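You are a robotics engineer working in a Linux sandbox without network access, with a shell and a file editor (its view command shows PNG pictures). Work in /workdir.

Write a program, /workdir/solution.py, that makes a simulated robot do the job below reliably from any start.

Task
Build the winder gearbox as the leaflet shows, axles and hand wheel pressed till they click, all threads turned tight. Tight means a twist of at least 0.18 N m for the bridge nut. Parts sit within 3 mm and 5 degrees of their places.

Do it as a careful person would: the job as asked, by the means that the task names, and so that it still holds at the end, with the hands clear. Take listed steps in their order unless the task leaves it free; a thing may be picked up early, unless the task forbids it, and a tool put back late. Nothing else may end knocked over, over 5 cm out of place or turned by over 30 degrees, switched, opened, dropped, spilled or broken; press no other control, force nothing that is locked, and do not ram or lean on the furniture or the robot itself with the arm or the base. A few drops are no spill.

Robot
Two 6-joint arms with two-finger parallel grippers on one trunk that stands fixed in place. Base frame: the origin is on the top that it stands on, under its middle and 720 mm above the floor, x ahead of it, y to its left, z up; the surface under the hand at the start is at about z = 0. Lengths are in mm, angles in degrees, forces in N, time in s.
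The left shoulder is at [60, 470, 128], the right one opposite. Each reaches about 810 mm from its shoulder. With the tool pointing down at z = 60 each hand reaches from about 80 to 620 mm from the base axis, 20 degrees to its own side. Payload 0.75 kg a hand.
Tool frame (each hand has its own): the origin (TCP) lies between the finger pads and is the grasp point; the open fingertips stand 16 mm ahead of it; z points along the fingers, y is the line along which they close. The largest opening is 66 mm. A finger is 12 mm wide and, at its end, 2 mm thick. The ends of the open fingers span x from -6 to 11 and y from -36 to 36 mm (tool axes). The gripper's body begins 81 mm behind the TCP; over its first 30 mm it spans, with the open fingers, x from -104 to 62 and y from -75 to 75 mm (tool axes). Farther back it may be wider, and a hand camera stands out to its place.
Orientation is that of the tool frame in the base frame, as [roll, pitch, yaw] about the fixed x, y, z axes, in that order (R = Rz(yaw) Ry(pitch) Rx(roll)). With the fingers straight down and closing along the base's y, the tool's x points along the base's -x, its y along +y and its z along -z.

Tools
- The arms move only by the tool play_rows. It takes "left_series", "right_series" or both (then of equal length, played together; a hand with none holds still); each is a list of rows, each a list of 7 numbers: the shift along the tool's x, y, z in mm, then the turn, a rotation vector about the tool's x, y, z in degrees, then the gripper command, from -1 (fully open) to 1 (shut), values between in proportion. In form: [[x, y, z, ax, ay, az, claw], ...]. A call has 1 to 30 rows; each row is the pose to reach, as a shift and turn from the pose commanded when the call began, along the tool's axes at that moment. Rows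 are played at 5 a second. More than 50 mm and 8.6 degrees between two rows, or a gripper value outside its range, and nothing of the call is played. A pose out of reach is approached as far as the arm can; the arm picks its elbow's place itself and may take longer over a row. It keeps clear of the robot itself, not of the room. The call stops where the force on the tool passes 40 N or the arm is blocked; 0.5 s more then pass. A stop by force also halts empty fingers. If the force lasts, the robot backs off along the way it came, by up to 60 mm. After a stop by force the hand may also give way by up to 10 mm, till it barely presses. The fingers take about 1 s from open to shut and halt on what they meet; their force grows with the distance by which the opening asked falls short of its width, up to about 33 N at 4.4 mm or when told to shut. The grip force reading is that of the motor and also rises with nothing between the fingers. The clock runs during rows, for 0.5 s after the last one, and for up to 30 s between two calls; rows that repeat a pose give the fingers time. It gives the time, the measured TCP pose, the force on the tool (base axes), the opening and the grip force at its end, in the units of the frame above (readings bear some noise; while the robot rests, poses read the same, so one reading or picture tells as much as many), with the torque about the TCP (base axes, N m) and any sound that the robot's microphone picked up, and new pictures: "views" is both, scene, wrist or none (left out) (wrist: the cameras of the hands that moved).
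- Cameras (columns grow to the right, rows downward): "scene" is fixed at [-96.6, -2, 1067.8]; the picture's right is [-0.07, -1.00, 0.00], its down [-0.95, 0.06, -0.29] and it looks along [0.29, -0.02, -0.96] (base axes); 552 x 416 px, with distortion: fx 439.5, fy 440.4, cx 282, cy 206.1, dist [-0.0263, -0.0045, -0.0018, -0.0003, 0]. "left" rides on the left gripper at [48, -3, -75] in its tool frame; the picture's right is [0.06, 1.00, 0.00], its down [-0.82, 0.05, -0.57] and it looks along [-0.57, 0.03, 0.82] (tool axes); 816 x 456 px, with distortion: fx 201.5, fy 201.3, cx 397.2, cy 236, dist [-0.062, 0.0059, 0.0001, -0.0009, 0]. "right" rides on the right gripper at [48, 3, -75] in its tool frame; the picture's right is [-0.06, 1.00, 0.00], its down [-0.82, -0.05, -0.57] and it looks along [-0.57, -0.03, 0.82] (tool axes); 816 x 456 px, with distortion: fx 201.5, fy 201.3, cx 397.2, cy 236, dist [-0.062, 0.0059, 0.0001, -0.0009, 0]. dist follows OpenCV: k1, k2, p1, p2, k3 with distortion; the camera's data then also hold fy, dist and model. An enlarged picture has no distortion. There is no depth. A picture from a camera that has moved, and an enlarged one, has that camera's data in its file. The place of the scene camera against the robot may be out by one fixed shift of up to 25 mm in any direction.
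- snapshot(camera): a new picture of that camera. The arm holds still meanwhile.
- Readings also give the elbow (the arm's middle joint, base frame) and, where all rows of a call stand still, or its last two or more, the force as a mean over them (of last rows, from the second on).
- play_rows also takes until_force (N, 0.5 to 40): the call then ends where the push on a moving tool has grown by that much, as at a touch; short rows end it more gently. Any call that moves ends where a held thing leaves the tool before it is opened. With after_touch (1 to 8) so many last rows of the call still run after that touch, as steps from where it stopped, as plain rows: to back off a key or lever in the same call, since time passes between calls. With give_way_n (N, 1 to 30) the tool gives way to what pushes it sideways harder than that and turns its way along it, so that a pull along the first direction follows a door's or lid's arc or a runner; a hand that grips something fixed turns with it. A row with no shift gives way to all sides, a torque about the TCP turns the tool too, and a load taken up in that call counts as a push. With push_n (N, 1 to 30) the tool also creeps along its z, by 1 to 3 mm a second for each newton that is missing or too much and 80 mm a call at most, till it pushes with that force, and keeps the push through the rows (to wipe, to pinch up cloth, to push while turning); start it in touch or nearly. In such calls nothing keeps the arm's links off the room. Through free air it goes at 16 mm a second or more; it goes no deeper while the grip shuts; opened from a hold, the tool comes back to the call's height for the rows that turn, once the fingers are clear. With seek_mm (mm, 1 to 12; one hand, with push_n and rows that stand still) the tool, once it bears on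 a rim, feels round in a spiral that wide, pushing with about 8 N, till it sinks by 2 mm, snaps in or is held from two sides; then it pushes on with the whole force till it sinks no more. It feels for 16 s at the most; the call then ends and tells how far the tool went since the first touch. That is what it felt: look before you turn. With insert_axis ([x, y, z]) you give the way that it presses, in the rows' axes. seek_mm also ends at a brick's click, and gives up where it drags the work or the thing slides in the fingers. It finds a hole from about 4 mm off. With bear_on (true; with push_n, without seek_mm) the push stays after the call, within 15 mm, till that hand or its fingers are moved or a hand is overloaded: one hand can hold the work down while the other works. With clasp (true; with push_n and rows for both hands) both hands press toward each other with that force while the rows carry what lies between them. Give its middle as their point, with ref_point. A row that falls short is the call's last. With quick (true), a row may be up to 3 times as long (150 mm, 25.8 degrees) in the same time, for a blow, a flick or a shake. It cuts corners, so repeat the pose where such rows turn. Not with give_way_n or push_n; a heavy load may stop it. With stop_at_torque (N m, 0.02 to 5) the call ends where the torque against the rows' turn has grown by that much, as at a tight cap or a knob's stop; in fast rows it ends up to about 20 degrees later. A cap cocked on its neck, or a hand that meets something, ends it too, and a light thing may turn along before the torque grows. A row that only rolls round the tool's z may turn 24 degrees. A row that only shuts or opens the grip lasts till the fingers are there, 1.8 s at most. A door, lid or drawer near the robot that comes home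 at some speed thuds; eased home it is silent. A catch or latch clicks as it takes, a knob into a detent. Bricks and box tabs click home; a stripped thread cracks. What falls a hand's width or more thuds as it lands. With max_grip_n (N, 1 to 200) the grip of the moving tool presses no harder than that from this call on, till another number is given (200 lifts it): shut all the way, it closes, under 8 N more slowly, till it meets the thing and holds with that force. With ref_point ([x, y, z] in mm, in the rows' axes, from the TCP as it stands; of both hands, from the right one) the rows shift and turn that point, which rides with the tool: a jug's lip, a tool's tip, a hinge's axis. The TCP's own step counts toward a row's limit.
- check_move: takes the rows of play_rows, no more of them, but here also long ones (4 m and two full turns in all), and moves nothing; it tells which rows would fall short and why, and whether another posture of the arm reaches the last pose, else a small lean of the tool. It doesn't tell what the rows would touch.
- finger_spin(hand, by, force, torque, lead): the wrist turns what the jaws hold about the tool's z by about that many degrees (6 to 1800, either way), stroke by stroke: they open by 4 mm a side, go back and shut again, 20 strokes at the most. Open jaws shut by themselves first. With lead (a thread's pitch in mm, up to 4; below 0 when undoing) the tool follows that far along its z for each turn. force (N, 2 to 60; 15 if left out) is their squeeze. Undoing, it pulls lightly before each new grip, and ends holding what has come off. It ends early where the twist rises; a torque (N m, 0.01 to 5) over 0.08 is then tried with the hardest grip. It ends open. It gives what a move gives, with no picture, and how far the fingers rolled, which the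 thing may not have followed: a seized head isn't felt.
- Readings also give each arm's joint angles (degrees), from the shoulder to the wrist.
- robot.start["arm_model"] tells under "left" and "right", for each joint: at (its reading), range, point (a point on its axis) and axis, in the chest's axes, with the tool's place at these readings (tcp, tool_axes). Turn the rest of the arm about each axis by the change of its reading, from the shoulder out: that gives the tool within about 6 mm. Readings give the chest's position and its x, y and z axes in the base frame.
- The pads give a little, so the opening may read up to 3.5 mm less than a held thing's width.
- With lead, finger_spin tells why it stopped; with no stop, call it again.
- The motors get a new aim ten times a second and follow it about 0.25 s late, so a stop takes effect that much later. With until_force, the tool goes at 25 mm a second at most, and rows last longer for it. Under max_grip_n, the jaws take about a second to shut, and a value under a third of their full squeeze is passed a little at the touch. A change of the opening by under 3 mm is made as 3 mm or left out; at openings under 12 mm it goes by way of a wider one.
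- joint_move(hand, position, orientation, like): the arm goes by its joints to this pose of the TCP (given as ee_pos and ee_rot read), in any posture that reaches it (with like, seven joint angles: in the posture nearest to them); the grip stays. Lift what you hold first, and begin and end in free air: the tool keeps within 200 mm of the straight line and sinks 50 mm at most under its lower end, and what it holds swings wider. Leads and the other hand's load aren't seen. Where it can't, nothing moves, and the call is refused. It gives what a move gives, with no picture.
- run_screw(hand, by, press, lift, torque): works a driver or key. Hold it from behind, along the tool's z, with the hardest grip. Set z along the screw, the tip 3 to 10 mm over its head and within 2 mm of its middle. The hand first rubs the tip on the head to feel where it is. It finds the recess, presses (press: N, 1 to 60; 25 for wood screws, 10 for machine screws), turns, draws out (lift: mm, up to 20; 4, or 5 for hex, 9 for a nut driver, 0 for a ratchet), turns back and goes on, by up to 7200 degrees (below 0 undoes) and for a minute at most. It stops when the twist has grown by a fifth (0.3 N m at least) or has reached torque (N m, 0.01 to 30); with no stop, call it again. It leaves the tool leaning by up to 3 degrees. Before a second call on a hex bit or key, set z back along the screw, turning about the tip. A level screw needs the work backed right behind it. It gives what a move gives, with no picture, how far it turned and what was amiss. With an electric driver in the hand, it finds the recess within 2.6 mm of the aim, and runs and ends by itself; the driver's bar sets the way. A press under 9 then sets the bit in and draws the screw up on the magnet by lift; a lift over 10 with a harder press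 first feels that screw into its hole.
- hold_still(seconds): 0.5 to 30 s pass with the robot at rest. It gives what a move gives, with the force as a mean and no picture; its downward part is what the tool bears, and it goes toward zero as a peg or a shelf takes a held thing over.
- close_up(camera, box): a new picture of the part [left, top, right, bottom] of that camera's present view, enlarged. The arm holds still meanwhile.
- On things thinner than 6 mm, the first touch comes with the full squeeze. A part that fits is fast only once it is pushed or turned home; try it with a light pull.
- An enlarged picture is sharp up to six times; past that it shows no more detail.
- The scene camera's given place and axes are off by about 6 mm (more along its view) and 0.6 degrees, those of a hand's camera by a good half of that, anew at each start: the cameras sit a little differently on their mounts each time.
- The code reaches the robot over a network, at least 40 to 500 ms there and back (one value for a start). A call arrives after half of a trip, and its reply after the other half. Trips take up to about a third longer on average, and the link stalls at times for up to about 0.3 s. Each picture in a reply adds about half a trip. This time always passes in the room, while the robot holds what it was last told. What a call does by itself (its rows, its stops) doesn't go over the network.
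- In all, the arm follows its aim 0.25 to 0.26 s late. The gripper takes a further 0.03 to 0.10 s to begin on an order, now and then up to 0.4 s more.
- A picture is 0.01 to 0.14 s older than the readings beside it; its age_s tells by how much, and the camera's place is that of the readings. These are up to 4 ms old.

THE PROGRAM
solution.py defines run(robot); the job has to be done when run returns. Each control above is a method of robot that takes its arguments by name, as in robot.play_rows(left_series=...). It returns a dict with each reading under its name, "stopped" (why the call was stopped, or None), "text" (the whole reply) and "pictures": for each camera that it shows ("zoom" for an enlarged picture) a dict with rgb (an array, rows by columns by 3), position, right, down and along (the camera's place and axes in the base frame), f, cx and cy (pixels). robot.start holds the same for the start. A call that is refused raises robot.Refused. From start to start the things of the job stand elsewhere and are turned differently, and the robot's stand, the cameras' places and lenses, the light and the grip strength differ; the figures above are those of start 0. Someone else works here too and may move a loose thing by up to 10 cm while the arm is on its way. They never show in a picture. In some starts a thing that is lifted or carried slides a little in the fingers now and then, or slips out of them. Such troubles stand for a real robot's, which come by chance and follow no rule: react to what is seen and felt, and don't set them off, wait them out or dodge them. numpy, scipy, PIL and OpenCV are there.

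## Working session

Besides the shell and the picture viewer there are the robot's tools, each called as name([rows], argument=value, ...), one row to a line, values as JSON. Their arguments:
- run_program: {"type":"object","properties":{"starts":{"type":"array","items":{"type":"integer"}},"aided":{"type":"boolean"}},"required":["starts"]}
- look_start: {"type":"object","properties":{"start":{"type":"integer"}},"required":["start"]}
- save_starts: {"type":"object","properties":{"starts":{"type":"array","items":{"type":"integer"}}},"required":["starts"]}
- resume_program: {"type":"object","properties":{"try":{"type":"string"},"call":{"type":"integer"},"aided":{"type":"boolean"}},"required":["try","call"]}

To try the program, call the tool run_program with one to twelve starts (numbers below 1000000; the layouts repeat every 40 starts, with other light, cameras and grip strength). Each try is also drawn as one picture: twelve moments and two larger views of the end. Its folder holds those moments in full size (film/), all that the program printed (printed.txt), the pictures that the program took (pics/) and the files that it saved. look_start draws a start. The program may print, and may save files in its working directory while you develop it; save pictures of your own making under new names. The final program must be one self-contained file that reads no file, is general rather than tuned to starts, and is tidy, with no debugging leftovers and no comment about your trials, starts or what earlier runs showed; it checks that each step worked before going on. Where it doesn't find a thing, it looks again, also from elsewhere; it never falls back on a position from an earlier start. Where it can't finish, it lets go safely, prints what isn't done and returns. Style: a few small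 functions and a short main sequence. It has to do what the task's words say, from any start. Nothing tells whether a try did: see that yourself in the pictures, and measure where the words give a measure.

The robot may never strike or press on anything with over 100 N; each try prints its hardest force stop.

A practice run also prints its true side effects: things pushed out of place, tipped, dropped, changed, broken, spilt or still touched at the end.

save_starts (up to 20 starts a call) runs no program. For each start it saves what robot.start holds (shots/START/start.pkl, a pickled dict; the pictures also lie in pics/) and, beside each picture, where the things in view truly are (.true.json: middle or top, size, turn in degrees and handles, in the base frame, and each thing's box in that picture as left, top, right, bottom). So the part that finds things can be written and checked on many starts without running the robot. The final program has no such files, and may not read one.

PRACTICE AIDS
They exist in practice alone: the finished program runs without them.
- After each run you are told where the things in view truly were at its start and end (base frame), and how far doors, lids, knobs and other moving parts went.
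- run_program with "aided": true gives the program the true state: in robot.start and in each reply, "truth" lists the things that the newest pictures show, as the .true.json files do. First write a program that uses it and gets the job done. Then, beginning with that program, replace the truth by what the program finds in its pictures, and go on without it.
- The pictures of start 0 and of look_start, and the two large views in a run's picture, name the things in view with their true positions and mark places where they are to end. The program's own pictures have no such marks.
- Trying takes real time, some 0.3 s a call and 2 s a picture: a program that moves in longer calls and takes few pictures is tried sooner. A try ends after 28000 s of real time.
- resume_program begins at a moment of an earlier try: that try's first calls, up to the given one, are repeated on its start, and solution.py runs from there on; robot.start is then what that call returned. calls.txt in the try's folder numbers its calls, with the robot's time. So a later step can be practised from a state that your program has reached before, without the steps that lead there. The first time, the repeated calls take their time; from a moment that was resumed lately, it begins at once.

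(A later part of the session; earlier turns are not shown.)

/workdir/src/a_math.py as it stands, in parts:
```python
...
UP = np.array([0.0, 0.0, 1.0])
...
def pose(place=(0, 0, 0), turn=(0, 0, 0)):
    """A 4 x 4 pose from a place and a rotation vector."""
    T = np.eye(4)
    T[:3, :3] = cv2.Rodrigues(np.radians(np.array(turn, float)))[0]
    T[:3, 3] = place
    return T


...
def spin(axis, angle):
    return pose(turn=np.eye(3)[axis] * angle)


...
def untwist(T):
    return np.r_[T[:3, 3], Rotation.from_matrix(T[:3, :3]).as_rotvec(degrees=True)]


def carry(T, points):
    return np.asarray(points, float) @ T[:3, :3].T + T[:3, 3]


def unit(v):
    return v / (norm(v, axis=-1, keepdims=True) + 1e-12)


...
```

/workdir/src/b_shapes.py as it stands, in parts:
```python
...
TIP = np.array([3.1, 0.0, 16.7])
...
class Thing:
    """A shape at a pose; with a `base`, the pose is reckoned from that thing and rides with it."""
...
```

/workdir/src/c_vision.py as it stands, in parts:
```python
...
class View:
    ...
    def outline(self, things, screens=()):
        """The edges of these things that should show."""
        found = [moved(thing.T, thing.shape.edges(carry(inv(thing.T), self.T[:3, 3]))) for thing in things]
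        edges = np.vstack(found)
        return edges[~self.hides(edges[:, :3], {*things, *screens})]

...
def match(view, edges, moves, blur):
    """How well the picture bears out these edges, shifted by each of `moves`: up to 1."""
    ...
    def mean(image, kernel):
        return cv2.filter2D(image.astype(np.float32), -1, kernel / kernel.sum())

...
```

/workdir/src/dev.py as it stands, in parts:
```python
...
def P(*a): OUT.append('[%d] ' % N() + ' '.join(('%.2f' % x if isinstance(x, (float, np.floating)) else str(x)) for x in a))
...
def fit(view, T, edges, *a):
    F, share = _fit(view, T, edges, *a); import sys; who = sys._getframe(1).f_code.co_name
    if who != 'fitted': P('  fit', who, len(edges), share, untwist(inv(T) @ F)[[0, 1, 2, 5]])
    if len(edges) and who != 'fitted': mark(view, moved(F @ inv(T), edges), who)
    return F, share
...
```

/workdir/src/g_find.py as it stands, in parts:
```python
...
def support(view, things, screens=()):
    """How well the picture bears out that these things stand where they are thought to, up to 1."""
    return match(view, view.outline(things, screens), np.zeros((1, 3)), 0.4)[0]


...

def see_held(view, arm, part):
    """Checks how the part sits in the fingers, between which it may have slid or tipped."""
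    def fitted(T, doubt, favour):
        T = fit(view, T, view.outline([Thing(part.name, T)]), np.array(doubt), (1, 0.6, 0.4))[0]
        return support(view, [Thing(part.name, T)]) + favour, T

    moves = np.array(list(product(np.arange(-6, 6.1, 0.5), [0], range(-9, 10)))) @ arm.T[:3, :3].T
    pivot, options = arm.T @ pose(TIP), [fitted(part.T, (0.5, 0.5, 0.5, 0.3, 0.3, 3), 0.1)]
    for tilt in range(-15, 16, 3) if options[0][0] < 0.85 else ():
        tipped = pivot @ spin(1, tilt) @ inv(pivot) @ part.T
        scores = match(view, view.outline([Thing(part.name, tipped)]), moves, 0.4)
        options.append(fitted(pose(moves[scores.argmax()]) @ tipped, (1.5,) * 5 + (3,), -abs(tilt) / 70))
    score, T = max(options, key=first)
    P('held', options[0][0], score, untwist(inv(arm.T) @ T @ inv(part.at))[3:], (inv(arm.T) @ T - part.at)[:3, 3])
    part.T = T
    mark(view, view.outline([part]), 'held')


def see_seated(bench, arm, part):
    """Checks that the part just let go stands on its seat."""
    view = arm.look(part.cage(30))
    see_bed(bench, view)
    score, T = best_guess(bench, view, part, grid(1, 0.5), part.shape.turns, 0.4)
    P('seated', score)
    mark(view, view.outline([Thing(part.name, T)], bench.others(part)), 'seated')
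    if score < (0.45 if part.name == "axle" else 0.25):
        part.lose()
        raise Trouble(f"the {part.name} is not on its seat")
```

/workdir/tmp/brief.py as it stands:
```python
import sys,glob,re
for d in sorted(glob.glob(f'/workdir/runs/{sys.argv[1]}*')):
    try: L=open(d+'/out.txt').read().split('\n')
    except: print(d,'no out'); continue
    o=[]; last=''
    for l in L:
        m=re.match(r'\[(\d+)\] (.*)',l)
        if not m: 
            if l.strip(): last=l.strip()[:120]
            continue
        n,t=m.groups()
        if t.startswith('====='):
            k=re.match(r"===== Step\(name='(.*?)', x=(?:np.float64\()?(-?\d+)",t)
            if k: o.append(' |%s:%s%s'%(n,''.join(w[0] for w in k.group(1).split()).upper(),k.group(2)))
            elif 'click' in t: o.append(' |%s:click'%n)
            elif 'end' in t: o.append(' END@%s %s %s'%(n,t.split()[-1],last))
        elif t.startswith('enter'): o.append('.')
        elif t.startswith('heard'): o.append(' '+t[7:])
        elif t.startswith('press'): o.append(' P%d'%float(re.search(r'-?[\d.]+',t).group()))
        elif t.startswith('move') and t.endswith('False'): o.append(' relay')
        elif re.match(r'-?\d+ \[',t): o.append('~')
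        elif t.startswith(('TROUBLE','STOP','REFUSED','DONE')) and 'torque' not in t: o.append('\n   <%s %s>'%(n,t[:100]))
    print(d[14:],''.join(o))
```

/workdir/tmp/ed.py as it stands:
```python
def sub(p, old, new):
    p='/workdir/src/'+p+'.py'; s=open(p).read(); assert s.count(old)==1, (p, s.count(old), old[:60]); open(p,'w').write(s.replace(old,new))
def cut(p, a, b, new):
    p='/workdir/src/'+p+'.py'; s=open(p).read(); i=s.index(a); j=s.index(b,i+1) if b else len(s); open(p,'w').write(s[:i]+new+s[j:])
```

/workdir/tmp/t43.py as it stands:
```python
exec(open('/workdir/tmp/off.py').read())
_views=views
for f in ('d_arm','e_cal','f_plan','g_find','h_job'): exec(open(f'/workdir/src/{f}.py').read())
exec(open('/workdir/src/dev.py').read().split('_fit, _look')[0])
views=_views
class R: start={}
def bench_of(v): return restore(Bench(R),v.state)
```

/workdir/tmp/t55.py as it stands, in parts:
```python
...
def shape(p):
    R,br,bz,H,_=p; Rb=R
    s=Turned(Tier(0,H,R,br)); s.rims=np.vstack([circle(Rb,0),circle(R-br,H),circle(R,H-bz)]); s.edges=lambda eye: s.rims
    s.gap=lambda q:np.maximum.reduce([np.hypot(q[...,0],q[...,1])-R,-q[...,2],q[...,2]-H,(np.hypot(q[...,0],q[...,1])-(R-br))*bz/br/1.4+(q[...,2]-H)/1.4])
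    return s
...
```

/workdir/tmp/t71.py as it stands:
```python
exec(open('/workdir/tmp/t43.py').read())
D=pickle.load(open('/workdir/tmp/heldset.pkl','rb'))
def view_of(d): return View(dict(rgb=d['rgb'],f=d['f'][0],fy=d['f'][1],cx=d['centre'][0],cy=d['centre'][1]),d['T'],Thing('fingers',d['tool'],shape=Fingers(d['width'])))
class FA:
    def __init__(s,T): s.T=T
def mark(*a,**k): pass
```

View /workdir/tmp/a.png

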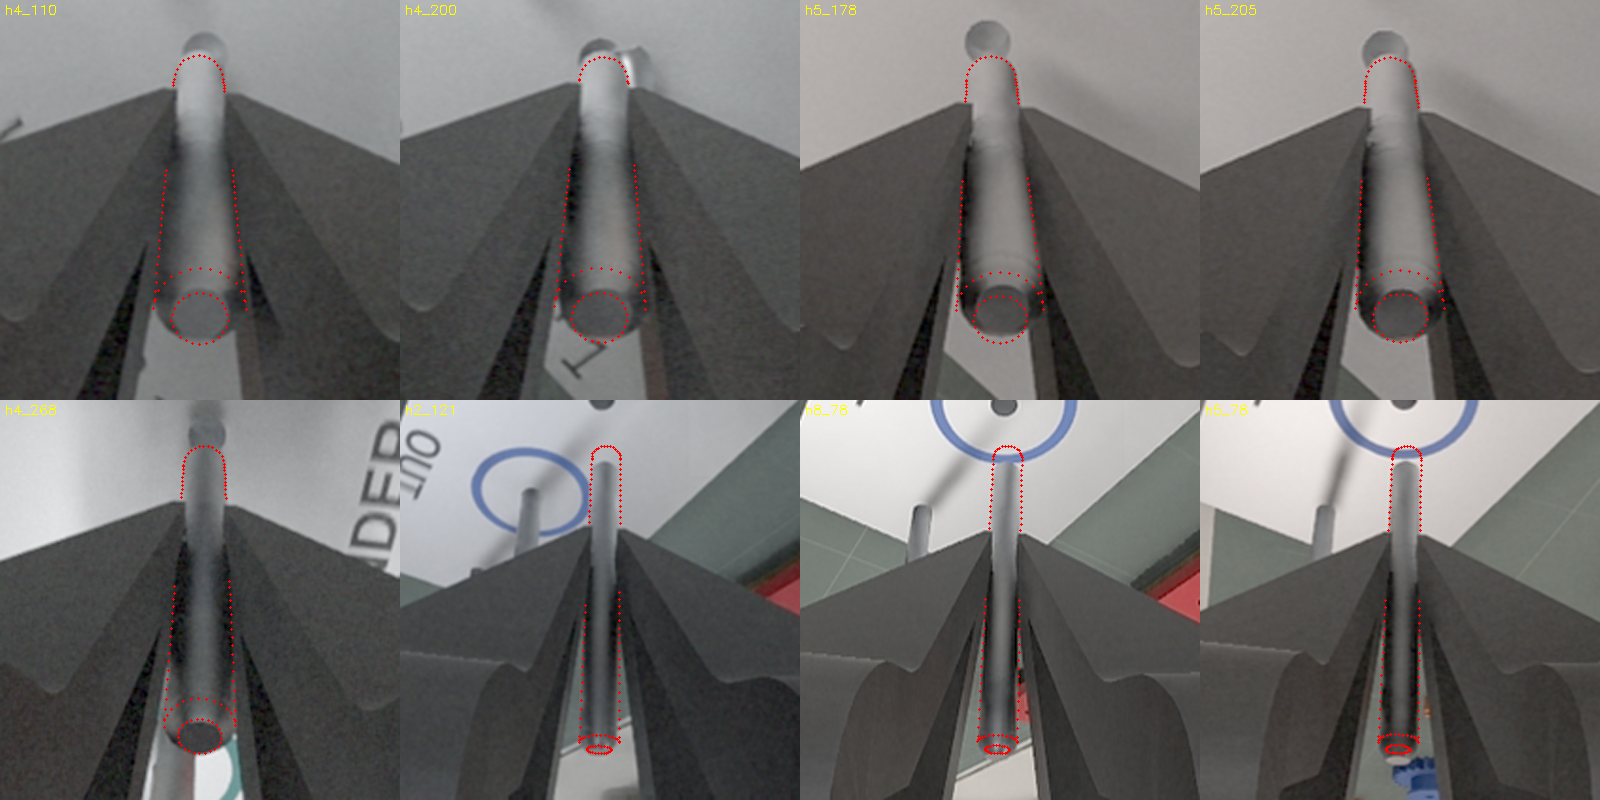

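```bash
cd /workdir && cat > tmp/e1.py <<'EOF'
exec(open('tmp/ed.py').read())
cut('g_find','def see_held(','def see_seated(','''def see_held(view, arm, part):
    """Checks how the part sits in the fingers, between which it may have slid or tipped.

    A shift along the line of sight hardly shows in the picture, so it takes the strongest evidence."""
    moves = np.array(list(product(np.arange(-7, 7.1, 0.5), [0], range(-9, 10)))) @ arm.T[:3, :3].T
    costs = norm(moves, axis=1) * ACROSS + (moves @ unit(part.place - view.T[:3, 3]) / ALONG) ** 2
    pivot, options = arm.T @ pose(TIP), []
    for tilt in (0, *range(-15, 16, 3)):
        tipped = pivot @ spin(1, tilt) @ inv(pivot) @ part.T
        for turn in part.shape.turns[::2] if part.name == "nut" else [0]:
            scores = match(view, view.outline([Thing(part.name, tipped @ spin(2, turn))]), moves, 0.4) - costs
            options.append((scores.max() - abs(tilt) / TILT, pose(moves[scores.argmax()]) @ tipped @ spin(2, turn)))
    score, T = max(options, key=first)
    T = fit(view, T, view.outline([Thing(part.name, T)]), np.array((0.5, 0.5, 0.2, 0.3, 0.3, 3)), (0.8, 0.6, 0.4))[0]
    P('held', support(view, [Thing(part.name, T)]), score, untwist(inv(arm.T) @ T @ inv(part.at))[3:], (inv(arm.T) @ T - part.at)[:3, 3])
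    part.T = T
    mark(view, view.outline([part]), 'held')


ACROSS, ALONG, TILT = 0.03, 12, 50


''')
EOF
python3 tmp/e1.py; cat > tmp/t75.py <<'EOF'
exec(open('/workdir/tmp/t71.py').read())
if len(sys.argv)>1: ACROSS,ALONG,TILT=eval(sys.argv[1])
E=[];t0=time.time()
for d in D:
    v=view_of(d); arm=FA(d['tool']); part=Thing(d['name'],d['at'].copy(),arm); OUT.clear(); see_held(v,arm,part)
    c=UP*part.shape.height/2; mv=carry(part.at,c)-carry(d['at'],c); rot=untwist(part.at@inv(d['at']))[3:]
    if d['err'] is not None: E.append(np.r_[d['err'],d['err']-mv])
    if norm(mv)>1.5 or norm(rot[:2])>1.5 or (d['err'] is not None and abs(d['err']-mv)[0]>2): print(d['run'][9:],d['n'],d['name'],d['lean'],OUT[-1].split()[2:4],'mv',mv.round(1),'rot',rot.round(1),'true',None if d['err'] is None else d['err'].round(1))
E=np.array(E); print(np.sqrt((E**2).mean(0)),E.mean(0),(time.time()-t0)/len(D))
EOF
python3 tmp/t75.py
```

```text
1 90 axle 0 ['0.76', '0.59'] mv [ 1.2 -0.   1.1] rot [-0.   5.9  0. ] true [ 2.5 -1.5 -1.2]
1 172 axle 16 ['0.57', '0.53'] mv [ 0.  -0.1 -1. ] rot [-0.  -0.1  0. ] true [ 2.3 -0.3 -2.1]
1 274 axle 8 ['0.57', '0.55'] mv [-0.6 -0.   0. ] rot [ 0.  0. -0.] true [ 2.5 -0.8 -0.8]
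2 121 axle 24 ['0.59', '0.44'] mv [-2.6 -0.2  1. ] rot [-0.  0.  0.] true [-3.1  1.   1.3]
4 82 axle 24 ['0.62', '0.60'] mv [-0.6  0.   0.1] rot [ 0.  -0.1 -0. ] true [ 2.5 -0.7 -2.1]
4 110 axle -8 ['0.39', '0.34'] mv [3.5 0.1 1. ] rot [ 0. -0. -0.] true None
4 268 axle 0 ['0.61', '0.47'] mv [1.4 0.  0. ] rot [0.1 3.  0. ] true [ 0.7 -1.  -0.8]
5 78 axle 24 ['0.65', '0.58'] mv [-1.4  0.  -1. ] rot [ 0.1 -0.1 -0. ] true [-2.5  1.9 -1.2]
5 803 pillar 0 ['0.75', '0.73'] mv [ 0.8 -0.1 -0. ] rot [0. 0. 0.] true [-3.5  0.4  1.9]
7 158 axle 0 ['0.55', '0.52'] mv [-0.3 -0.  -0. ] rot [0.2 0.  0. ] true [ 2.   0.2 -1.5]
7 182 axle 24 ['0.62', '0.52'] mv [-1.7  0.1 -1. ] rot [ 0.2  0.  -0.1] true [-1.3  2.  -0.7]
8 78 axle 24 ['0.49', '0.43'] mv [-1.6  0.   0.1] rot [ 0.  0. -0.] true [-1.4 -0.9  0.6]
[1.08 1.03 1.11 1.01 1.03 1.04] [ 0.18 -0.09  0.24  0.15 -0.06  0.13] 0.18689044186326323
```

```bash
cd /workdir && for s in 2 5 6 7 8; do echo == $s; awk '/name=.nut/{f=1} /name=.hand wheel/{f=0} f' runs/048_start$s/out.txt | grep -E "enter|coax|held |gripped|tight" | sed 's/  */ /g' | cut -c1-130 | head -42; done | head -150
```

```text
== 2
[662] gripped 25.20 [-3.91 1.63 6.33]
[664] ===== held t 1330.60
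[667] held 0.34 0.49 [-0.23 -0.61 0.77] [ 1.46 -0.29 -5.16]
[670] enter [ 1.28 0.14 14.49 -0.39 0.3 ] F [-4.7, 6.1, 13.3] w 24.60
[671] coax [ 1.43 0.14 14.49 -0.39 0.3 ] F [2.5, -2.7, 11.2] w 24.60
[672] coax [ 1.67 0.07 14.49 -0.41 0.2 ] F [0.8, -2.0, 11.3] w 24.60
[674] coax [ 1.14 0.45 14.48 -0.29 0.27] F [2.9, -4.9, 11.1] w 24.60
[675] coax [ 1.27 0.51 14.49 -0.34 0.08] F [3.2, -4.6, 10.8] w 24.60
[677] held 0.57 0.57 [-0. -0.03 -0.35] [ 0.06 -0.03 -0.1 ]
[679] enter [ 0.18 0.54 14.72 0.34 0.58] F [-5.6, 8.0, 12.6] w 24.60
[680] coax [ 0.46 0.54 14.72 0.34 0.58] F [1.3, -2.4, 11.2] w 24.60
[681] coax [ 0.71 0.47 14.72 0.31 0.48] F [-0.3, -1.0, 8.2] w 24.60
[683] coax [ 0.78 0.54 14.72 0.31 0.48] F [2.6, -4.6, 11.1] w 24.60
[684] coax [ 0.95 0.54 14.73 0.28 0.38] F [1.9, -2.4, 11.0] w 24.60
[686] held 0.58 0.58 [ 0.01 -0.03 -0.62] [ 0.06 -0.03 -0.07]
[689] enter [-0.03 0.61 14.84 0.17 0.27] F [-5.6, 7.5, 10.7] w 24.60
[690] coax [ 0.29 0.61 14.74 0.14 0.17] F [1.6, -1.9, 8.7] w 24.60
[691] coax [ 0.36 0.54 14.74 0.14 0.17] F [0.8, -0.4, 8.2] w 24.60
[693] coax [-0.1 0.82 14.74 0.17 0.27] F [2.1, -3.6, 10.9] w 24.60
[694] coax [ 0.14 0.75 14.74 0.14 0.17] F [1.3, -3.7, 11.3] w 24.60
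[696] held 0.60 0.60 [ 0. -0.02 -0.39] [ 0.04 -0.03 -0.08]
[698] enter [ 2.56 0.24 14.76 0.23 0.11] F [-4.5, 7.2, 13.0] w 24.60
[699] coax [ 2.8 0.16 14.77 0.21 0.01] F [1.8, -2.6, 11.2] w 24.60
[700] coax [ 2.93 0.08 14.77 0.15 -0.18] F [2.8, -5.4, 11.1] w 24.60
[702] coax [ 3.03 0.15 14.78 0.12 -0.28] F [-0.9, 0.6, 5.7] w 24.60
[703] coax [ 3.1 0.08 14.78 0.12 -0.28] F [3.3, -4.1, 12.2] w 24.60
[705] held 0.59 0.59 [ 0.01 0. -0.57] [-0.03 -0.01 -0.04]
[715] enter [ 1.6 0.96 14.62 -0.19 0.32] F [-3.9, 6.6, 11.4] w 24.60
[716] coax [ 1.87 0.88 14.63 -0.25 0.13] F [2.3, -3.9, 10.8] w 24.60
[717] coax [ 2.07 0.88 14.53 -0.31 -0.07] F [2.9, -4.7, 10.9] w 24.60
[719] coax [ 2.27 0.87 14.54 -0.37 -0.26] F [0.9, -1.1, 9.8] w 24.60
[720] coax [ 2.34 0.8 14.54 -0.37 -0.26] F [2.0, -3.4, 10.0] w 24.60
[722] held 0.62 0.62 [ 0. 0. -0.12] [-0.01 0.02 -0.02]
[725] enter [ 1.78 -1.25 14.73 0.32 -0.04] F [-3.2, 4.7, 12.8] w 24.60
[726] coax [ 2. -1.32 14.73 0.32 -0.04] F [0.0, -1.0, 10.4] w 24.60
[727] coax [ 2.24 -1.39 14.74 0.29 -0.14] F [1.1, -1.4, 9.7] w 24.60
[729] coax [ 2.48 -1.32 14.74 0.26 -0.23] F [-1.4, 2.5, 8.2] w 24.60
[730] coax [ 2.41 -1.4 14.74 0.26 -0.23] F [1.2, -2.8, 10.5] w 24.60
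[732] held 0.59 0.59 [-0.01 -0.01 0.53] [ 0.05 0.02 -0.03]
[742] enter [-2.04 0.7 12.47 -0.23 0.22] F [-5.7, 7.7, 9.7] w 24.60
[743] coax [-2.04 0.7 12.47 -0.23 0.22] F [1.5, -3.4, 11.4] w 24.60
[744] coax [-2.04 0.7 12.47 -0.23 0.22] F [2.0, -3.4, 10.4] w 24.60
== 5
[859] gripped 24.60 [0.86 5.38 3.72]
[861] ===== held t 1626.00
[864] held 0.87 0.87 [-0.01 -0.04 0.36] [ 0.14 -0.12 -0.09]
[866] enter [-0.16 0.55 7.7 1.46 0.23] F [-4.8, 7.1, 3.6] w 24.60
[867] coax [-0.15 0.48 7.62 1.26 0.21] F [2.7, -3.7, 11.9] w 24.60
[868] coax [-0.15 0.48 7.62 1.26 0.21] F [-0.1, 0.5, 10.3] w 24.60
[870] coax [-0.16 0.4 7.62 1.27 0.11] F [1.2, -0.7, 11.8] w 24.60
[871] coax [-0.14 0.14 7.63 1.17 0.09] F [1.6, -3.2, 10.6] w 24.60
[873] held 0.84 0.84 [-0. -0.05 -0.27] [ 0.14 -0.02 -0.12]
[875] enter [-0.26 0.81 7.55 1.28 0.4 ] F [-3.9, 8.3, 4.2] w 24.60
[876] coax [-0.42 0.89 7.44 1.29 0.3 ] F [-1.4, 3.0, 8.7] w 24.60
[916] tight 2175.03 0.43 [0.15 0.19 0.12 0.1 0.15 0.16 0.17] [-2.21 0.11 3.81]
[927] gripped 24.90 [1.96 3.37 6.2 ]
[932] held 0.90 0.90 [-0.01 0.03 0.94] [-0.65 -0.05 -0.55]
[944] gripped 24.90 [-4.32 -0.62 5.66]
[946] ===== held t 1831.90
[949] held 0.85 0.85 [-0.01 0. -1.25] [-0.17 -0.11 -0.18]
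[952] enter [-0.41 -0.4 7.5 -0.86 0.71] F [-2.6, -7.9, 5.4] w 24.60
[998] tight 2175.34 0.48 [0.13 0.1 0.14 0.13 0.09 0.13 0.17] [-0.11 1.12 4.33]
== 6
[599] gripped 24.80 [-2.38 -2.41 5.54]
[601] ===== held t 994.30
[604] held 0.79 0.79 [-0. 0.04 0.35] [-0.64 -0.12 -0.52]
[606] enter [-0.6 0.4 5.36 -0.86 1.31] F [-2.2, -6.7, 2.4] w 24.80
[646] tight 2171.24 0.47 [0.14 0.12 0.1 0.12 0.13 0.13 0.13] [-0.46 0.58 4.77]
[658] gripped 24.80 [-2.56 2.97 6.09]
[660] ===== held t 1151.50
[663] held 0.92 0.92 [ 0. -0.01 -0.52] [-0.14 0.09 -0.2 ]
[669] enter [-0.74 1.8 8.22 1.57 0.51] F [-1.4, 6.2, 2.2] w 24.50
[670] coax [-0.73 1.87 8.13 1.48 0.47] F [2.6, -3.8, 11.0] w 24.50
[671] coax [-0.69 1.74 8.14 1.39 0.42] F [2.6, -4.1, 10.9] w 24.50
[673] coax [-2.86 2.25 8.24 1.68 0.78] F [1.0, 1.1, 4.1] w 24.50
[674] coax [-2.72 1.6 8.16 1.5 0.7 ] F [2.4, -4.0, 10.4] w 24.50
[676] held 0.37 0.50 [-0.1 -0.57 0.13] [ 3.35 -0.31 -6.46]
[683] enter [ 1.39 -3.2 14.75 0.78 0.96] F [-1.1, 5.5, 11.0] w 24.50
[684] coax [ 1.67 -4.13 14.26 0.51 0.83] F [0.9, -3.6, 10.7] w 24.50
[685] coax [ 1.81 -4.99 13.88 0.29 0.84] F [0.2, 1.0, 10.0] w 24.50
[687] coax [ 1.07 -4.94 14.11 0.57 1.2 ] F [1.3, -0.3, 6.3] w 24.50
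[688] coax [ 1.51 -5.6 13.9 0.44 1.03] F [0.0, 3.0, 9.0] w 24.50
[690] held 0.29 0.40 [0.19 3.21 1.12] [-4.48 0.13 6.28]
[698] enter [-1.53 2.17 11.38 1.28 0.97] F [-3.3, 10.0, 10.7] w 24.50
[699] coax [-1.56 1.28 11.21 1.02 0.84] F [0.1, -1.6, 14.1] w 24.50
[700] coax [-0.72 -0.6 10.82 0.26 0.57] F [1.4, -1.9, 11.9] w 24.50
[702] coax [-1.63 0.29 10.99 0.54 0.72] F [0.5, -1.0, 5.7] w 24.50
[703] coax [-1.03 -1.58 10.59 -0.13 0.49] F [1.6, -3.5, 12.2] w 24.50
[705] held 0.43 0.43 [ 0.04 -0.01 0.92] [ 0.16 -0.1 0.12]
[710] enter [ 0.13 -1.33 10.46 0.68 0.68] F [-2.4, 7.9, 7.1] w 24.50
[711] coax [ 0.68 -2.41 8.18 0.51 0.59] F [1.9, -2.6, 4.4] w 24.50
[712] coax [ 0.55 -3.17 8.04 0.12 0.49] F [2.3, -0.9, 11.0] w 24.50
[714] coax [ 0.54 -2.48 7.9 0.34 0.5 ] F [3.2, -5.8, 5.2] w 24.50
[715] coax [ 1. -3.88 8.06 -0.06 0.41] F [2.7, -3.9, 12.3] w 24.50
[717] held 0.45 0.53 [ 0.28 14.31 3.81] [2.05 0.23 1.43]
[724] enter [ 0.02 1.51 8.2 1.87 -0.13] F [-1.9, 7.7, 4.2] w 24.50
[725] coax [ 0.11 0.75 5.75 1.5 -0.25] F [1.2, 0.9, 7.5] w 24.50
[737] STOP stopped in row 6 (left hand): the held thing left the tool; the commanded pose is now the measured one
[737] SLIP? stopped in row 6 (left hand): the held thing left the tool; the commanded pose is now the measured one 0.00
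== 7
[834] gripped 24.50 [-1.18 3.56 6.51]
[836] ===== held t 1374.20
[839] held 0.26 0.69 [ 0.05 -0.79 0.2 ] [-1.66 0.05 -0.5 ]
[847] enter [ 0.36 -0.59 7.51 0.72 0.21] F [2.7, -2.4, 3.1] w 24.50
[848] coax [ 0.44 -0.26 6.51 0.8 0.27] F [4.8, -7.5, 7.7] w 24.50
[891] tight 2167.74 0.44 [0.12 0.1 0.13 0.16 0.12 0.14 0.18] [-0.63 0.09 3.99]
[903] gripped 24.50 [-1.55 1.19 10.1 ]
[905] ===== held t 1552.40
[908] held 0.83 0.83 [ 0.01 -0.06 -0.52] [0.32 0.01 0.02]
[911] enter [-0.68 -0.68 7.42 -0.1 1.09] F [-4.4, -4.8, 6.4] w 24.50
[950] tight 2165.77 0.42 [0.19 0.13 0.13 0.13 0.12 0.13 0.15] [ 1.21 -0.9 5.57]
== 8
[680] gripped 24.60 [0.79 3.28 6.03]
[682] ===== held t 1404.90
[685] held 0.76 0.76 [-0. -0.02 0.45] [-0.05 0.02 -0.2 ]
[689] enter [-0.12 0.8 6.9 1.24 -0.2 ] F [-2.8, 4.9, 4.6] w 24.60
[728] tight 2164.51 0.40 [0.08 0.13 0.12 0.13 0.09 0.06 0.09] [-0.58 1.26 3.99]
[739] gripped 24.60 [-0.99 3.24 5.91]
[744] held 0.87 0.87 [-0. 0.04 0.51] [-0.68 0.06 -0.56]
[756] gripped 24.60 [-0.59 -3.11 7.01]
[758] ===== held t 1620.20
[761] held 0.89 0.89 [-0. -0.02 0.89] [ 0.02 -0.04 -0.03]
[771] enter [ 1.67 0.13 9.71 -0.51 -0.23] F [-5.1, -7.8, 6.3] w 24.60
[772] coax [ 1.69 0.4 9.72 -0.41 -0.24] F [1.7, 2.0, 11.1] w 24.60
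[773] coax [ 1.71 0.66 9.73 -0.31 -0.25] F [0.9, 1.3, 10.0] w 24.60
[775] coax [ 1.61 0.4 9.73 -0.31 -0.25] F [0.7, -1.5, 8.4] w 24.60
[776] coax [ 1.57 0.49 9.73 -0.31 -0.25] F [2.0, 3.6, 10.6] w 24.60
[778] held 0.89 0.89 [ 0. -0.02 0.14] [-0.02 -0.02 -0.07]
[784] enter [ 0.31 -0.1 8.68 -1.17 -0.08] F [-4.5, -7.5, 5.2] w 24.60
[785] coax [ 0.35 -0.19 8.58 -1.17 -0.09] F [3.0, 3.0, 11.0] w 24.60
[786] coax [ 0.35 -0.19 8.58 -1.17 -0.09] F [0.6, 1.1, 10.0] w 24.60
[788] coax [ 0.24 -0.45 8.58 -1.17 -0.09] F [3.3, 5.1, 11.1] w 24.60
[789] coax [ 0.31 -0.28 8.58 -1.07 -0.1 ] F [2.3, 2.1, 10.7] w 24.60
[791] held 0.62 0.62 [-0.02 -0.06 1.1 ] [ 0.58 -0.15 0.36]
[795] enter [-0.05 -1.44 8.4 -0.98 -0.13] F [-4.2, -6.7, 3.8] w 24.60
[796] coax [-0.01 -1.53 8.3 -0.98 -0.13] F [2.4, 3.7, 8.8] w 24.60
[797] coax [ 0. -1.49 8.3 -0.88 -0.14] F [2.9, 4.8, 10.4] w 24.60
[799] coax [ 0.01 -1.45 8.31 -0.78 -0.15] F [1.2, 1.4, 8.5] w 24.60
[800] coax [ 0.11 -1.33 8.3 -0.79 -0.25] F [2.8, 6.3, 10.9] w 24.60
[802] held 0.82 0.82 [-0.01 -0.04 3.9 ] [0.31 0.02 0.21]
[807] enter [ 0.58 1.75 10.14 -0.69 -0.2 ] F [-4.5, -7.4, 6.7] w 24.60
[808] coax [ 0.68 1.79 10.04 -0.69 -0.2 ] F [0.1, 0.2, 10.9] w 24.60
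[809] coax [ 0.64 1.93 10.05 -0.59 -0.2 ] F [0.2, 0.4, 10.7] w 24.60
[811] coax [ 0.81 1.87 10.04 -0.6 -0.3 ] F [2.6, 3.7, 10.1] w 24.60
[812] coax [ 0.81 1.87 10.04 -0.6 -0.3 ] F [1.5, 2.5, 10.4] w 24.60
[814] held 0.87 0.87 [-0.01 -0. 1.15] [-0.05 0.02 -0. ]
[816] enter [-0.74 -0.56 9.39 -1.25 0.06] F [-4.1, -5.0, 6.7] w 24.60
[817] coax [-0.83 -0.59 9.29 -1.25 0.06] F [2.2, 3.1, 11.0] w 24.60
[818] coax [-0.83 -0.55 9.3 -1.15 0.06] F [1.9, 2.6, 13.3] w 24.60
```

```bash
cd /workdir && for s in 2 5 7 8; do echo == $s; grep -E "^\[[0-9]+\] (click|press|heard|down)" runs/048_start$s/out.txt | sed 's/  */ /g' | cut -c1-110 | head -70; done | head -230
```

```text
== 2
[103] down [ 0.93 0.94 0.35 0.41 -0.18] F [1.6, -1.5, 4.2] w 4.50
[106] heard: snap
[106] click 1 6.40 [-2.7, 4.4, 6.2] [-1.26 3.02 27.12]
[131] down [ 1.38 1.08 1.55 0.35 -0.37] F [0.6, -2.7, 3.9] w 4.50
[136] heard: snap
[136] click 1 12.79 [0.1, 0.0, 12.1] [-2.78 5.07 24.88]
[158] heard: snap
[158] down [ 0.08 -0.35 -0.21 0.05 -0.07] F [6.8, -13.0, 0.6] w 4.50
[178] down [-0.05 -0.15 1.17 -0.11 0.11] F [6.6, -7.8, 0.3] w 4.50
[181] heard: snap
[181] click 1 8.76 [-1.4, 2.7, 9.3] [-0.26 0.05 23.83]
[201] down [ 0.2 0.09 0.82 -0.04 -0.24] F [5.5, -7.9, 0.0] w 4.50
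[203] heard: snap
[203] click 1 6.70 [-0.6, 1.5, 9.3] [-0.23 -0.42 26.5 ]
[224] heard: pop
[225] down [ 0.01 0. 0.94 0.18 -0.03] F [3.7, -7.2, 9.4] w 12.30
[229] press axle 0.00 left 120
[236] heard: snap
[236] click 1 3.07 [-4.7, 11.2, -0.5] [ 0.3 -0.17 -0.27]
[236] pressed [-0.3 0.17 0.27]
[251] heard: pop
[252] down [-0.28 -0.1 0.91 0.07 0. ] F [3.5, -8.3, 8.8] w 12.30
[256] press axle 36.35 right 240
[265] heard: snap
[265] click 1 8.48 [-4.4, -8.0, 7.7] [ 0.9 -0.28 -0.57]
[265] pressed [-0.21 -0.92 0.57]
[299] heard: pop
[300] down [ 0.91 -0.53 1.38 0.22 -0.32] F [1.7, 3.4, 10.8] w 12.30
[304] press axle 72.70 right 240
[310] heard: snap
[310] click 1 3.61 [-2.9, -6.0, 3.0] [ 0.78 0.27 -0.24]
[310] pressed [-0.63 -0.54 0.23]
[361] heard: pop
[362] down [-0.02 0.08 0.47 0.11 0.02] F [3.5, 7.5, 7.9] w 25.80
[366] press axle -36.35 left 120
[376] heard: snap
[376] click 1 7.49 [0.1, -0.7, 10.6] [0.92 0.37 0.01]
[376] pressed [-0.14 0.98 -0.01]
[392] heard: pop
[393] down [ 0.06 -0.23 7.04 -0.12 -0.25] F [-3.0, -4.5, 11.8] w 26.10
[399] press axle 0.00 left 120
[407] heard: snap
[407] click 1 5.16 [3.2, -3.7, 9.7] [ 0.49 0.22 -0.23]
[407] pressed [-0.05 0.54 0.23]
[423] heard: pop
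[424] down [ 1. -1. 0.05 -0.01 -0.26] F [0.7, 1.3, 3.3] w 26.10
[428] press axle 36.35 right 240
[443] heard: snap
[443] click 1 10.95 [-2.7, -6.0, 9.4] [-1.11 0.1 -0.49]
[443] pressed [0.47 1.01 0.51]
[444] heard: pop
[459] heard: snap
[459] click 1 10.52 [2.3, 3.9, 15.2] [ 1.39 -0.6 -0.64]
[459] pressed [-0.18 -1.5 0.65]
[474] heard: pop
[475] heard: snap, pop
[475] down [-0.8 -0.5 6.85 0.2 -0.21] F [1.3, 2.2, 13.2] w 28.80
[476] heard: pop
[485] press axle 72.70 right 240
[497] heard: snap
[497] click 1 5.06 [-3.5, -6.0, 6.0] [ 0.91 0.67 -0.22]
[497] pressed [-1.04 -0.46 0.22]
[499] press axle 72.70 right 240
[518] click 0 26.97 [-3.8, -4.9, 27.4] [ 0.42 -0.65 -0.24]
[518] pressed [ 0.35 -0.69 0.25]
[519] heard: pop
[524] heard: snap
[524] click 1 6.75 [2.0, 3.2, 6.4] [ 0.78 0.44 -0.38]
[524] pressed [-0.77 -0.46 0.37]
[526] press axle 36.35 right 255
== 5
[83] down [ 1.13 1.2 1.63 0.41 -0.12] F [1.8, -1.8, 3.6] w 4.50
[89] click 0 14.36 [1.8, -3.6, 14.6] [-1.6 5.41 23.65]
[93] press axle 72.70 right 240
[127] click 0 27.24 [-0.2, 1.5, 30.9] [ 5.68 -10.02 -54.5 ]
[127] pressed [ 0.18 -7.94 55.14]
[129] press axle 72.70 right 240
[163] click 0 28.10 [-1.8, -4.2, 32.0] [ 7.33 -8.07 -54.81]
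[163] pressed [-1.34 -8.03 55.29]
[184] down [ 0.52 -0.06 0.38 0.07 0.14] F [8.3, -15.6, -1.0] w 4.50
[188] heard: snap
[188] click 1 11.99 [3.2, -8.9, 15.1] [ 1. 0.17 25.27]
[209] down [ 0.23 -0.1 0.61 -0.03 -0.05] F [3.5, -5.2, 7.3] w 4.50
[213] heard: snap
[213] click 1 11.80 [-5.3, 5.2, 12.2] [ 1.53 0.79 24.89]
[236] heard: snap
[236] down [ 0.33 -0.12 -0.11 -0.24 0.31] F [8.6, -10.7, 0.2] w 4.50
[256] heard: snap
[256] down [ 0.16 -0.46 -0.59 -0.08 -0. ] F [4.3, -8.2, 3.1] w 4.50
[275] heard: pop
[276] down [ 0.62 -0. 0.82 0.04 0.13] F [1.5, -0.9, 7.8] w 11.50
[280] press axle 0.00 left 120
[289] heard: snap
[289] click 1 7.98 [-2.2, 4.7, 10.9] [ 1.48 -1.36 -0.97]
[289] pressed [-1.92 0.6 0.97]
[305] heard: pop
[305] down [-0.81 0.57 0.16 -0.02 0.05] F [2.1, -2.5, 6.5] w 11.80
[309] press axle 36.35 right 240
[319] heard: snap
[319] click 1 10.61 [-3.6, -8.2, 9.6] [-0.23 -0.76 -0.89]
[319] pressed [ 0.77 -0.17 0.9 ]
[351] down [ 0.51 0.49 0.76 -0.14 -0.13] F [-0.1, -0.6, 8.3] w 12.30
[409] down [-0.28 0.3 0.08 -0.12 -0.09] F [-1.0, -2.3, 4.3] w 25.50
[428] heard: pop
[429] down [-0.64 0.68 6.11 -0.02 -0.28] F [5.1, 11.5, 8.9] w 25.80
[436] press axle 0.00 left 120
[454] heard: snap
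[454] click 1 9.85 [-0.7, -0.8, 13.5] [ 0.89 0.02 -0.86]
[454] pressed [-0.43 0.77 0.87]
[470] heard: pop
[471] down [ 0.36 -0.39 0.3 -0.15 -0.09] F [0.2, 1.1, 4.1] w 25.80
[475] press axle 36.35 right 240
[494] heard: snap
[494] click 1 12.75 [0.2, -0.9, 14.7] [ 0.12 1.05 -1.21]
[494] pressed [-0.99 0.42 1.2 ]
[552] down [-0.08 0.56 6.03 0.23 -0.39] F [1.6, 2.0, 13.9] w 28.30
[553] heard: pop
[557] heard: pop
[587] press axle 72.70 right 240
[597] heard: snap
[597] click 1 13.85 [0.6, 1.8, 13.7] [-0.95 -1.79 -1.15]
[597] pressed [ 2. -0.07 1.19]
[599] press axle 72.70 right 240
[615] click 0 27.08 [0.4, -1.6, 27.9] [-0.6 -0.31 -1.29]
[615] pressed [0.54 0.37 1.3 ]
[616] heard: pop
[621] heard: snap
[621] click 1 6.37 [-2.3, -6.6, 2.9] [-0.76 -1.45 -0.54]
[621] pressed [ 1.62 -0.06 0.57]
[623] press axle 36.35 right 240
[650] press axle 72.70 right 240
[677] press axle 72.70 right 240
[704] press axle 72.70 right 240
[719] click 0 29.01 [-2.0, -5.4, 28.7] [-0.24 -0.61 -0.96]
[719] pressed [ 0.64 -0.09 0.97]
[720] heard: pop
[728] heard: snap
[728] click 1 13.32 [-1.7, -5.3, 12.8] [-0.48 -1.46 -0.68]
[728] pressed [ 1.49 -0.31 0.71]
[730] press axle 72.70 right 240
[744] click 0 26.22 [-0.6, -2.8, 26.2] [-0.14 -1.01 -1.12]
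== 7
[113] down [ 0.11 -0.09 -0.2 -0.05 -0.22] F [5.4, 7.2, 1.4] w 4.50
[116] heard: snap
[116] click 1 10.61 [-0.6, -1.0, 10.1] [-0.37 -0.43 28.08]
[164] down [-0.04 0.48 -0.07 -0.19 -0.08] F [5.7, 8.8, -0.2] w 4.50
[166] heard: snap
[166] click 1 7.15 [3.0, 0.2, 9.3] [ 0.03 0.08 25.73]
[197] down [ 0.4 0.06 0.63 -0.1 -0.16] F [5.0, -10.4, 4.9] w 4.50
[202] click 0 12.21 [-1.2, 3.1, 10.6] [-1.17 2.11 23.95]
[206] press axle 0.00 right 240
[216] heard: snap
[216] click 1 9.45 [-2.8, -5.0, 8.6] [-0.58 0.06 -0.73]
[216] pressed [0.22 0.52 0.74]
[240] down [-0.62 -0.74 1.46 -0.23 0.23] F [1.1, -3.6, 4.3] w 4.50
[243] heard: snap
[243] click 1 8.35 [2.4, -4.8, 9.7] [ 0.24 -0.15 24.36]
[264] down [ 0.07 -0.2 0.5 0.04 -0.22] F [6.2, -13.6, 0.7] w 4.50
[269] heard: snap
[269] click 1 9.94 [-1.4, 3.0, 11.2] [-0.18 0.63 24.57]
[289] heard: pop
[290] down [-0.5 0.14 0.5 -0.07 0.27] F [0.8, -0.9, 5.9] w 12.20
[294] press axle 0.00 right 240
[326] click 0 26.62 [1.1, 5.3, 33.1] [ 8.65 -15.54 -54.63]
[326] pressed [ 4.51 -12.8 55.82]
[328] press axle 0.00 right 240
[359] click 0 26.77 [-4.9, -5.3, 30.3] [ 7.3 -20.19 -54.02]
[359] pressed [ 6.85 -14.03 55.99]
[361] press axle 36.35 right 240
[369] heard: pop
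[371] heard: snap
[371] click 1 7.98 [-3.0, -3.0, 7.5] [-2.25 -3.9 -0.41]
[371] pressed [4.49 0.01 0.57]
[376] heard: pop
[378] heard: snap
[378] click 1 7.29 [-3.1, -4.2, 7.4] [-0.53 -1.49 -0.62]
[378] pressed [ 1.54 -0.28 0.64]
[379] heard: pop
[385] heard: snap
[385] click 1 4.33 [-3.8, -4.9, 5.4] [-0.69 -1.92 -0.7 ]
[385] pressed [ 2. -0.36 0.72]
[387] press axle -36.35 right 240
[402] click 0 27.64 [-1.4, -2.2, 29.8] [ 0.51 0.02 -0.38]
[402] pressed [-0.27 -0.43 0.38]
[403] heard: pop
[409] heard: snap
[409] click 1 5.85 [1.6, 2.6, 7.1] [-0.23 -0.86 -0.51]
[409] pressed [ 0.86 -0.23 0.52]
[411] press axle 72.70 right 225
[425] click 0 27.62 [-4.6, -5.1, 25.9] [-0.16 -0.32 -0.43]
[425] pressed [ 0.34 -0.11 0.43]
[426] heard: pop
[432] heard: snap
[432] click 1 4.96 [0.5, -0.5, 6.1] [-0.47 -0.52 -0.63]
[432] pressed [ 0.69 -0.03 0.64]
[434] press axle -72.70 right 240
[454] click 0 28.31 [3.7, 3.3, 34.3] [ 0.18 -0.02 -0.46]
[454] pressed [-0.08 -0.16 0.46]
[471] heard: pop
[472] down [ 0.19 -0.8 0.79 0.11 -0.04] F [0.4, 2.3, 11.7] w 12.20
[476] press axle 36.35 right 240
[483] heard: snap
[483] click 1 4.29 [1.1, 1.1, 7.7] [-0.03 0.02 -0.49]
[483] pressed [-0.01 0.04 0.49]
[499] heard: pop
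[500] down [-1.08 -0.32 0.77 0.04 0.23] F [-0.3, 1.2, 13.7] w 12.20
[504] press axle 72.70 right 225
[513] heard: snap
[513] click 1 9.43 [-3.7, -3.7, 11.1] [ 0.24 -0.53 -0.25]
[513] pressed [ 0.21 -0.54 0.25]
[548] heard: pop
[549] down [-1.05 -0.21 5.14 -0.05 -0.18] F [1.0, 1.5, 14.3] w 25.90
== 8
[91] down [ 1.62 1.35 1.65 0.48 -0.12] F [-1.1, 0.1, 3.5] w 4.60
[96] heard: snap
[96] click 1 11.20 [-0.5, 3.4, 8.7] [-3.06 4.74 24.36]
[116] down [ 1.52 1.35 2.08 0.35 -0.43] F [1.1, -2.4, 3.8] w 4.60
[122] heard: snap
[122] click 1 14.45 [1.1, -0.1, 11.1] [-3.71 5.87 21.17]
[144] down [-0.15 -0.44 0.74 0.05 -0.08] F [7.3, -16.3, 2.0] w 4.60
[146] heard: snap
[146] click 1 6.33 [-2.6, 6.6, 6.9] [-0.45 0.3 25.75]
[170] heard: snap
[170] down [-0.22 -0.25 -0.46 -0.02 0.06] F [5.7, -12.9, 3.5] w 4.60
[190] down [ 0.46 -0.53 0.32 0.09 -0.03] F [4.0, -7.9, 6.0] w 4.60
[194] heard: snap
[194] click 1 13.37 [-3.4, 5.9, 15.8] [-0.74 -0.06 26.2 ]
[211] heard: pop
[212] down [0.18 0.04 0.56 0.02 0.17] F [1.4, -4.1, 7.7] w 12.40
```

```bash
cd /workdir && python3 tmp/brief.py 048
```

```text
048_start1  |79:A72 relay.... snap |160:A36.
   <184 TROUBLE the axle is not on its seat> |221:A36. |249:click P36 snap P0 |262:A0. snap |294:A-36... snap
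   <338 TROUBLE the bed is not where it was> |351:A-36 pop
   <355 TROUBLE the bed is not where it was> |368:A-36
   <372 TROUBLE the bed is not where it was> |385:A-36
   <389 TROUBLE the bed is not where it was> |402:A-36
   <406 TROUBLE the bed is not where it was>
   <417 TROUBLE undone ['fitting the axle', 'fitting the axle']> END@417 957.50 
048_start2  |69:A72
   <80 TROUBLE the bed is not where it was> |93:A72. snap |110:A36. snap |140:A0. snap |162:A-36. snap |185:A-72. snap |207:SS0 pop. |229:click P0 snap P0 |238:MS36 pop. |256:click P36 snap P0 |267:LS72 relay pop. |304:click P72 snap P0 |312:IG-72. |340:DG-36 pop. |366:click P-36 snap P0 |378:DG0 pop.~~ |399:click P0 snap P0 |409:DG36 pop. |428:click P36 snap P0 pop snap P0 |461:OG72 pop. snap, pop pop~~~~~~ |485:click P72 snap P-1 P72 P0 pop snap P0 P36 snap P2 |543:P-115.. |581:P115 relay
   <609 TROUBLE the bed is not where it was> |622:P115. |633:B0. |655:N-115........
   <757 TROUBLE the nut does not go on> |770:N-115........ |887:N115 relay. |967:HW-72 relay |1031:click P-72 snap P0
   <1052 DONE> END@1052 2126.80 
048_start3  |184:A-72
   <184 TROUBLE the axle is not to be seen> END@208 501.50 KeyError: 'rack'
048_start4  |71:A-72. snap |98:A-36. snap |120:A0.
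   <147 TROUBLE the axle is not on its seat> |188:A0.
   <220 TROUBLE the axle is not on its seat> |257:A0. snap |288:A36
   <288 TROUBLE the axle is not to be seen> |329:A36
   <329 TROUBLE the axle is not to be seen> |374:A36
   <374 TROUBLE the axle is not to be seen> |416:A36
   <416 TROUBLE the axle is not to be seen>
   <420 TROUBLE undone ['fitting the axle', 'fitting the axle']> END@420 875.00 
048_start5  |67:A72. |93:click P72 P0 P72 P-1
   <165 TROUBLE loose> |165:A36. snap |192:A0. snap |217:A-36. snap |240:A-72. snap |260:SS0 pop. |280:click P0 snap P-1 |291:MS36. pop |309:click P36 snap P0 |321:LS72.. |355:IG-72 relay. |393:DG-36. |413:DG0 pop.~~~ |436:click P0 snap P0 |456:DG36 pop. |475:click P36 snap P0 |496:OG72
   <500 TROUBLE the output gear is not where it was> |530:OG72. pop~~~~ pop~~
   <562 TROUBLE the bed is not where it was> |587:click P72 snap P2 P72 P0 pop snap P1 P36
   <625 TROUBLE the bed is not where it was> |650:click P72
   <652 TROUBLE the bed is not where it was> |677:click P72
   <679 TROUBLE the bed is not where it was> |704:click P72 P0 pop snap P1 P72 P0 pop snap P1 P36 snap P-1 |770:P-115. |792:P115 relay. |828:B0. |853:N-115.. |920:N115 relay. |1002:HW-72 relay |1062:click P-72 snap, pop P2
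   <1081 TROUBLE loose>
   <1085 TROUBLE undone ['clicking every axle and the hand wheel home']> END@1085 2109.70 
048_start6  |69:A-72. snap |88:A-36. snap |113:A0. snap |142:A36. snap |168:A72. snap |189:SS0.~ |216:MS36 pop. |237:click P36 snap P0 |248:LS72 pop. |267:click P72 snap P0 |282:IG-72. |302:DG-36 pop. |320:click P-36 snap P0 |331:DG0. |358:DG36 pop.~~~~~~ |385:click P36 snap P0 |400:OG72 relay
   <423 TROUBLE the left arm does not reach> |448:OG72 pop. snap pop, pop~~~~~ |480:click P72 snap P0 P72 P0 P36 snap P2 |529:P-115. |551:P115. |569:B0. |592:N-115. |650:N115.....
   <737 STOP stopped in row 6 (left hand): the held thing left the tool; the commanded pose is now the measu> |741:HW-72 |772:click P-72 snap P2
   <798 DONE> END@798 1363.40 
048_start7  |78:A72 relay.. snap |120:A36 relay.. snap |170:A0. |206:click P0 snap P0 |218:A-36. snap |247:A-72. snap |273:SS0 pop. |294:click P0 P4 P0 P6 P36 pop snap P4 pop snap P1 pop snap P2 P-36 P0 pop snap P0 P72 P0 pop snap P0 P-72 P0
   <456 TROUBLE loose> |456:MS36 pop. |476:click P36 snap P0 |485:LS72 pop. |504:click P72 snap P0 |515:IG-72. |535:DG-36 pop.~~~~ |557:click P-36 snap P0 |567:DG0. snap. pop |597:DG36 pop. |617:click P36 snap P0 |632:OG72 pop. pop~~~~~~~~
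   <654 TROUBLE the output gear does not go down> |667:click. |679:click P72 snap P0 P72 P0 P36 snap P0 |716:P-115.. |744:P115. |764:B0. pop |784:click P0 snap P0 |798:N-115
   <803 TROUBLE the nut is not where it was> |827:N-115. |895:N115. |954:HW-72 |1008:click P-72 snap P0
   <1025 TROUBLE undone ['clicking every axle and the hand wheel home']> END@1025 1797.60 
048_start8  |67:A72. snap |100:A36. snap |126:A0. snap |150:A-36. snap |174:A-72. snap |198:SS0 pop. |216:click P0 snap P0 |227:MS36 pop. |254:click P36 snap P1 |266:LS72 relay. pop |303:click P72 snap P0 |313:IG-72 relay. |355:DG-36 pop. snap pop~ |383:click P-36 snap P0 |397:DG0 pop. |416:click P0 snap P0 |427:DG36. pop pop~~~~~~~ |453:click P36 snap P0 P36 P1 pop snap P0 P72 P-1 P0 snap P1 |520:OG72. pop pop~~~~~~ |544:click P72 snap P0 P72 P1 pop snap P1 P36 snap P0 |593:P-115. |614:P115 relay. |655:B0. |673:N-115. |732:N115 relay........
   <857 TROUBLE the nut does not go on> |870:N115.
   <917 STOP stopped in row 24 (right hand): the held thing left the tool; the commanded pose is now the mea> |921:HW-72 relay |1005:click P-72 snap P0
   <1024 DONE> END@1024 2171.30 
```

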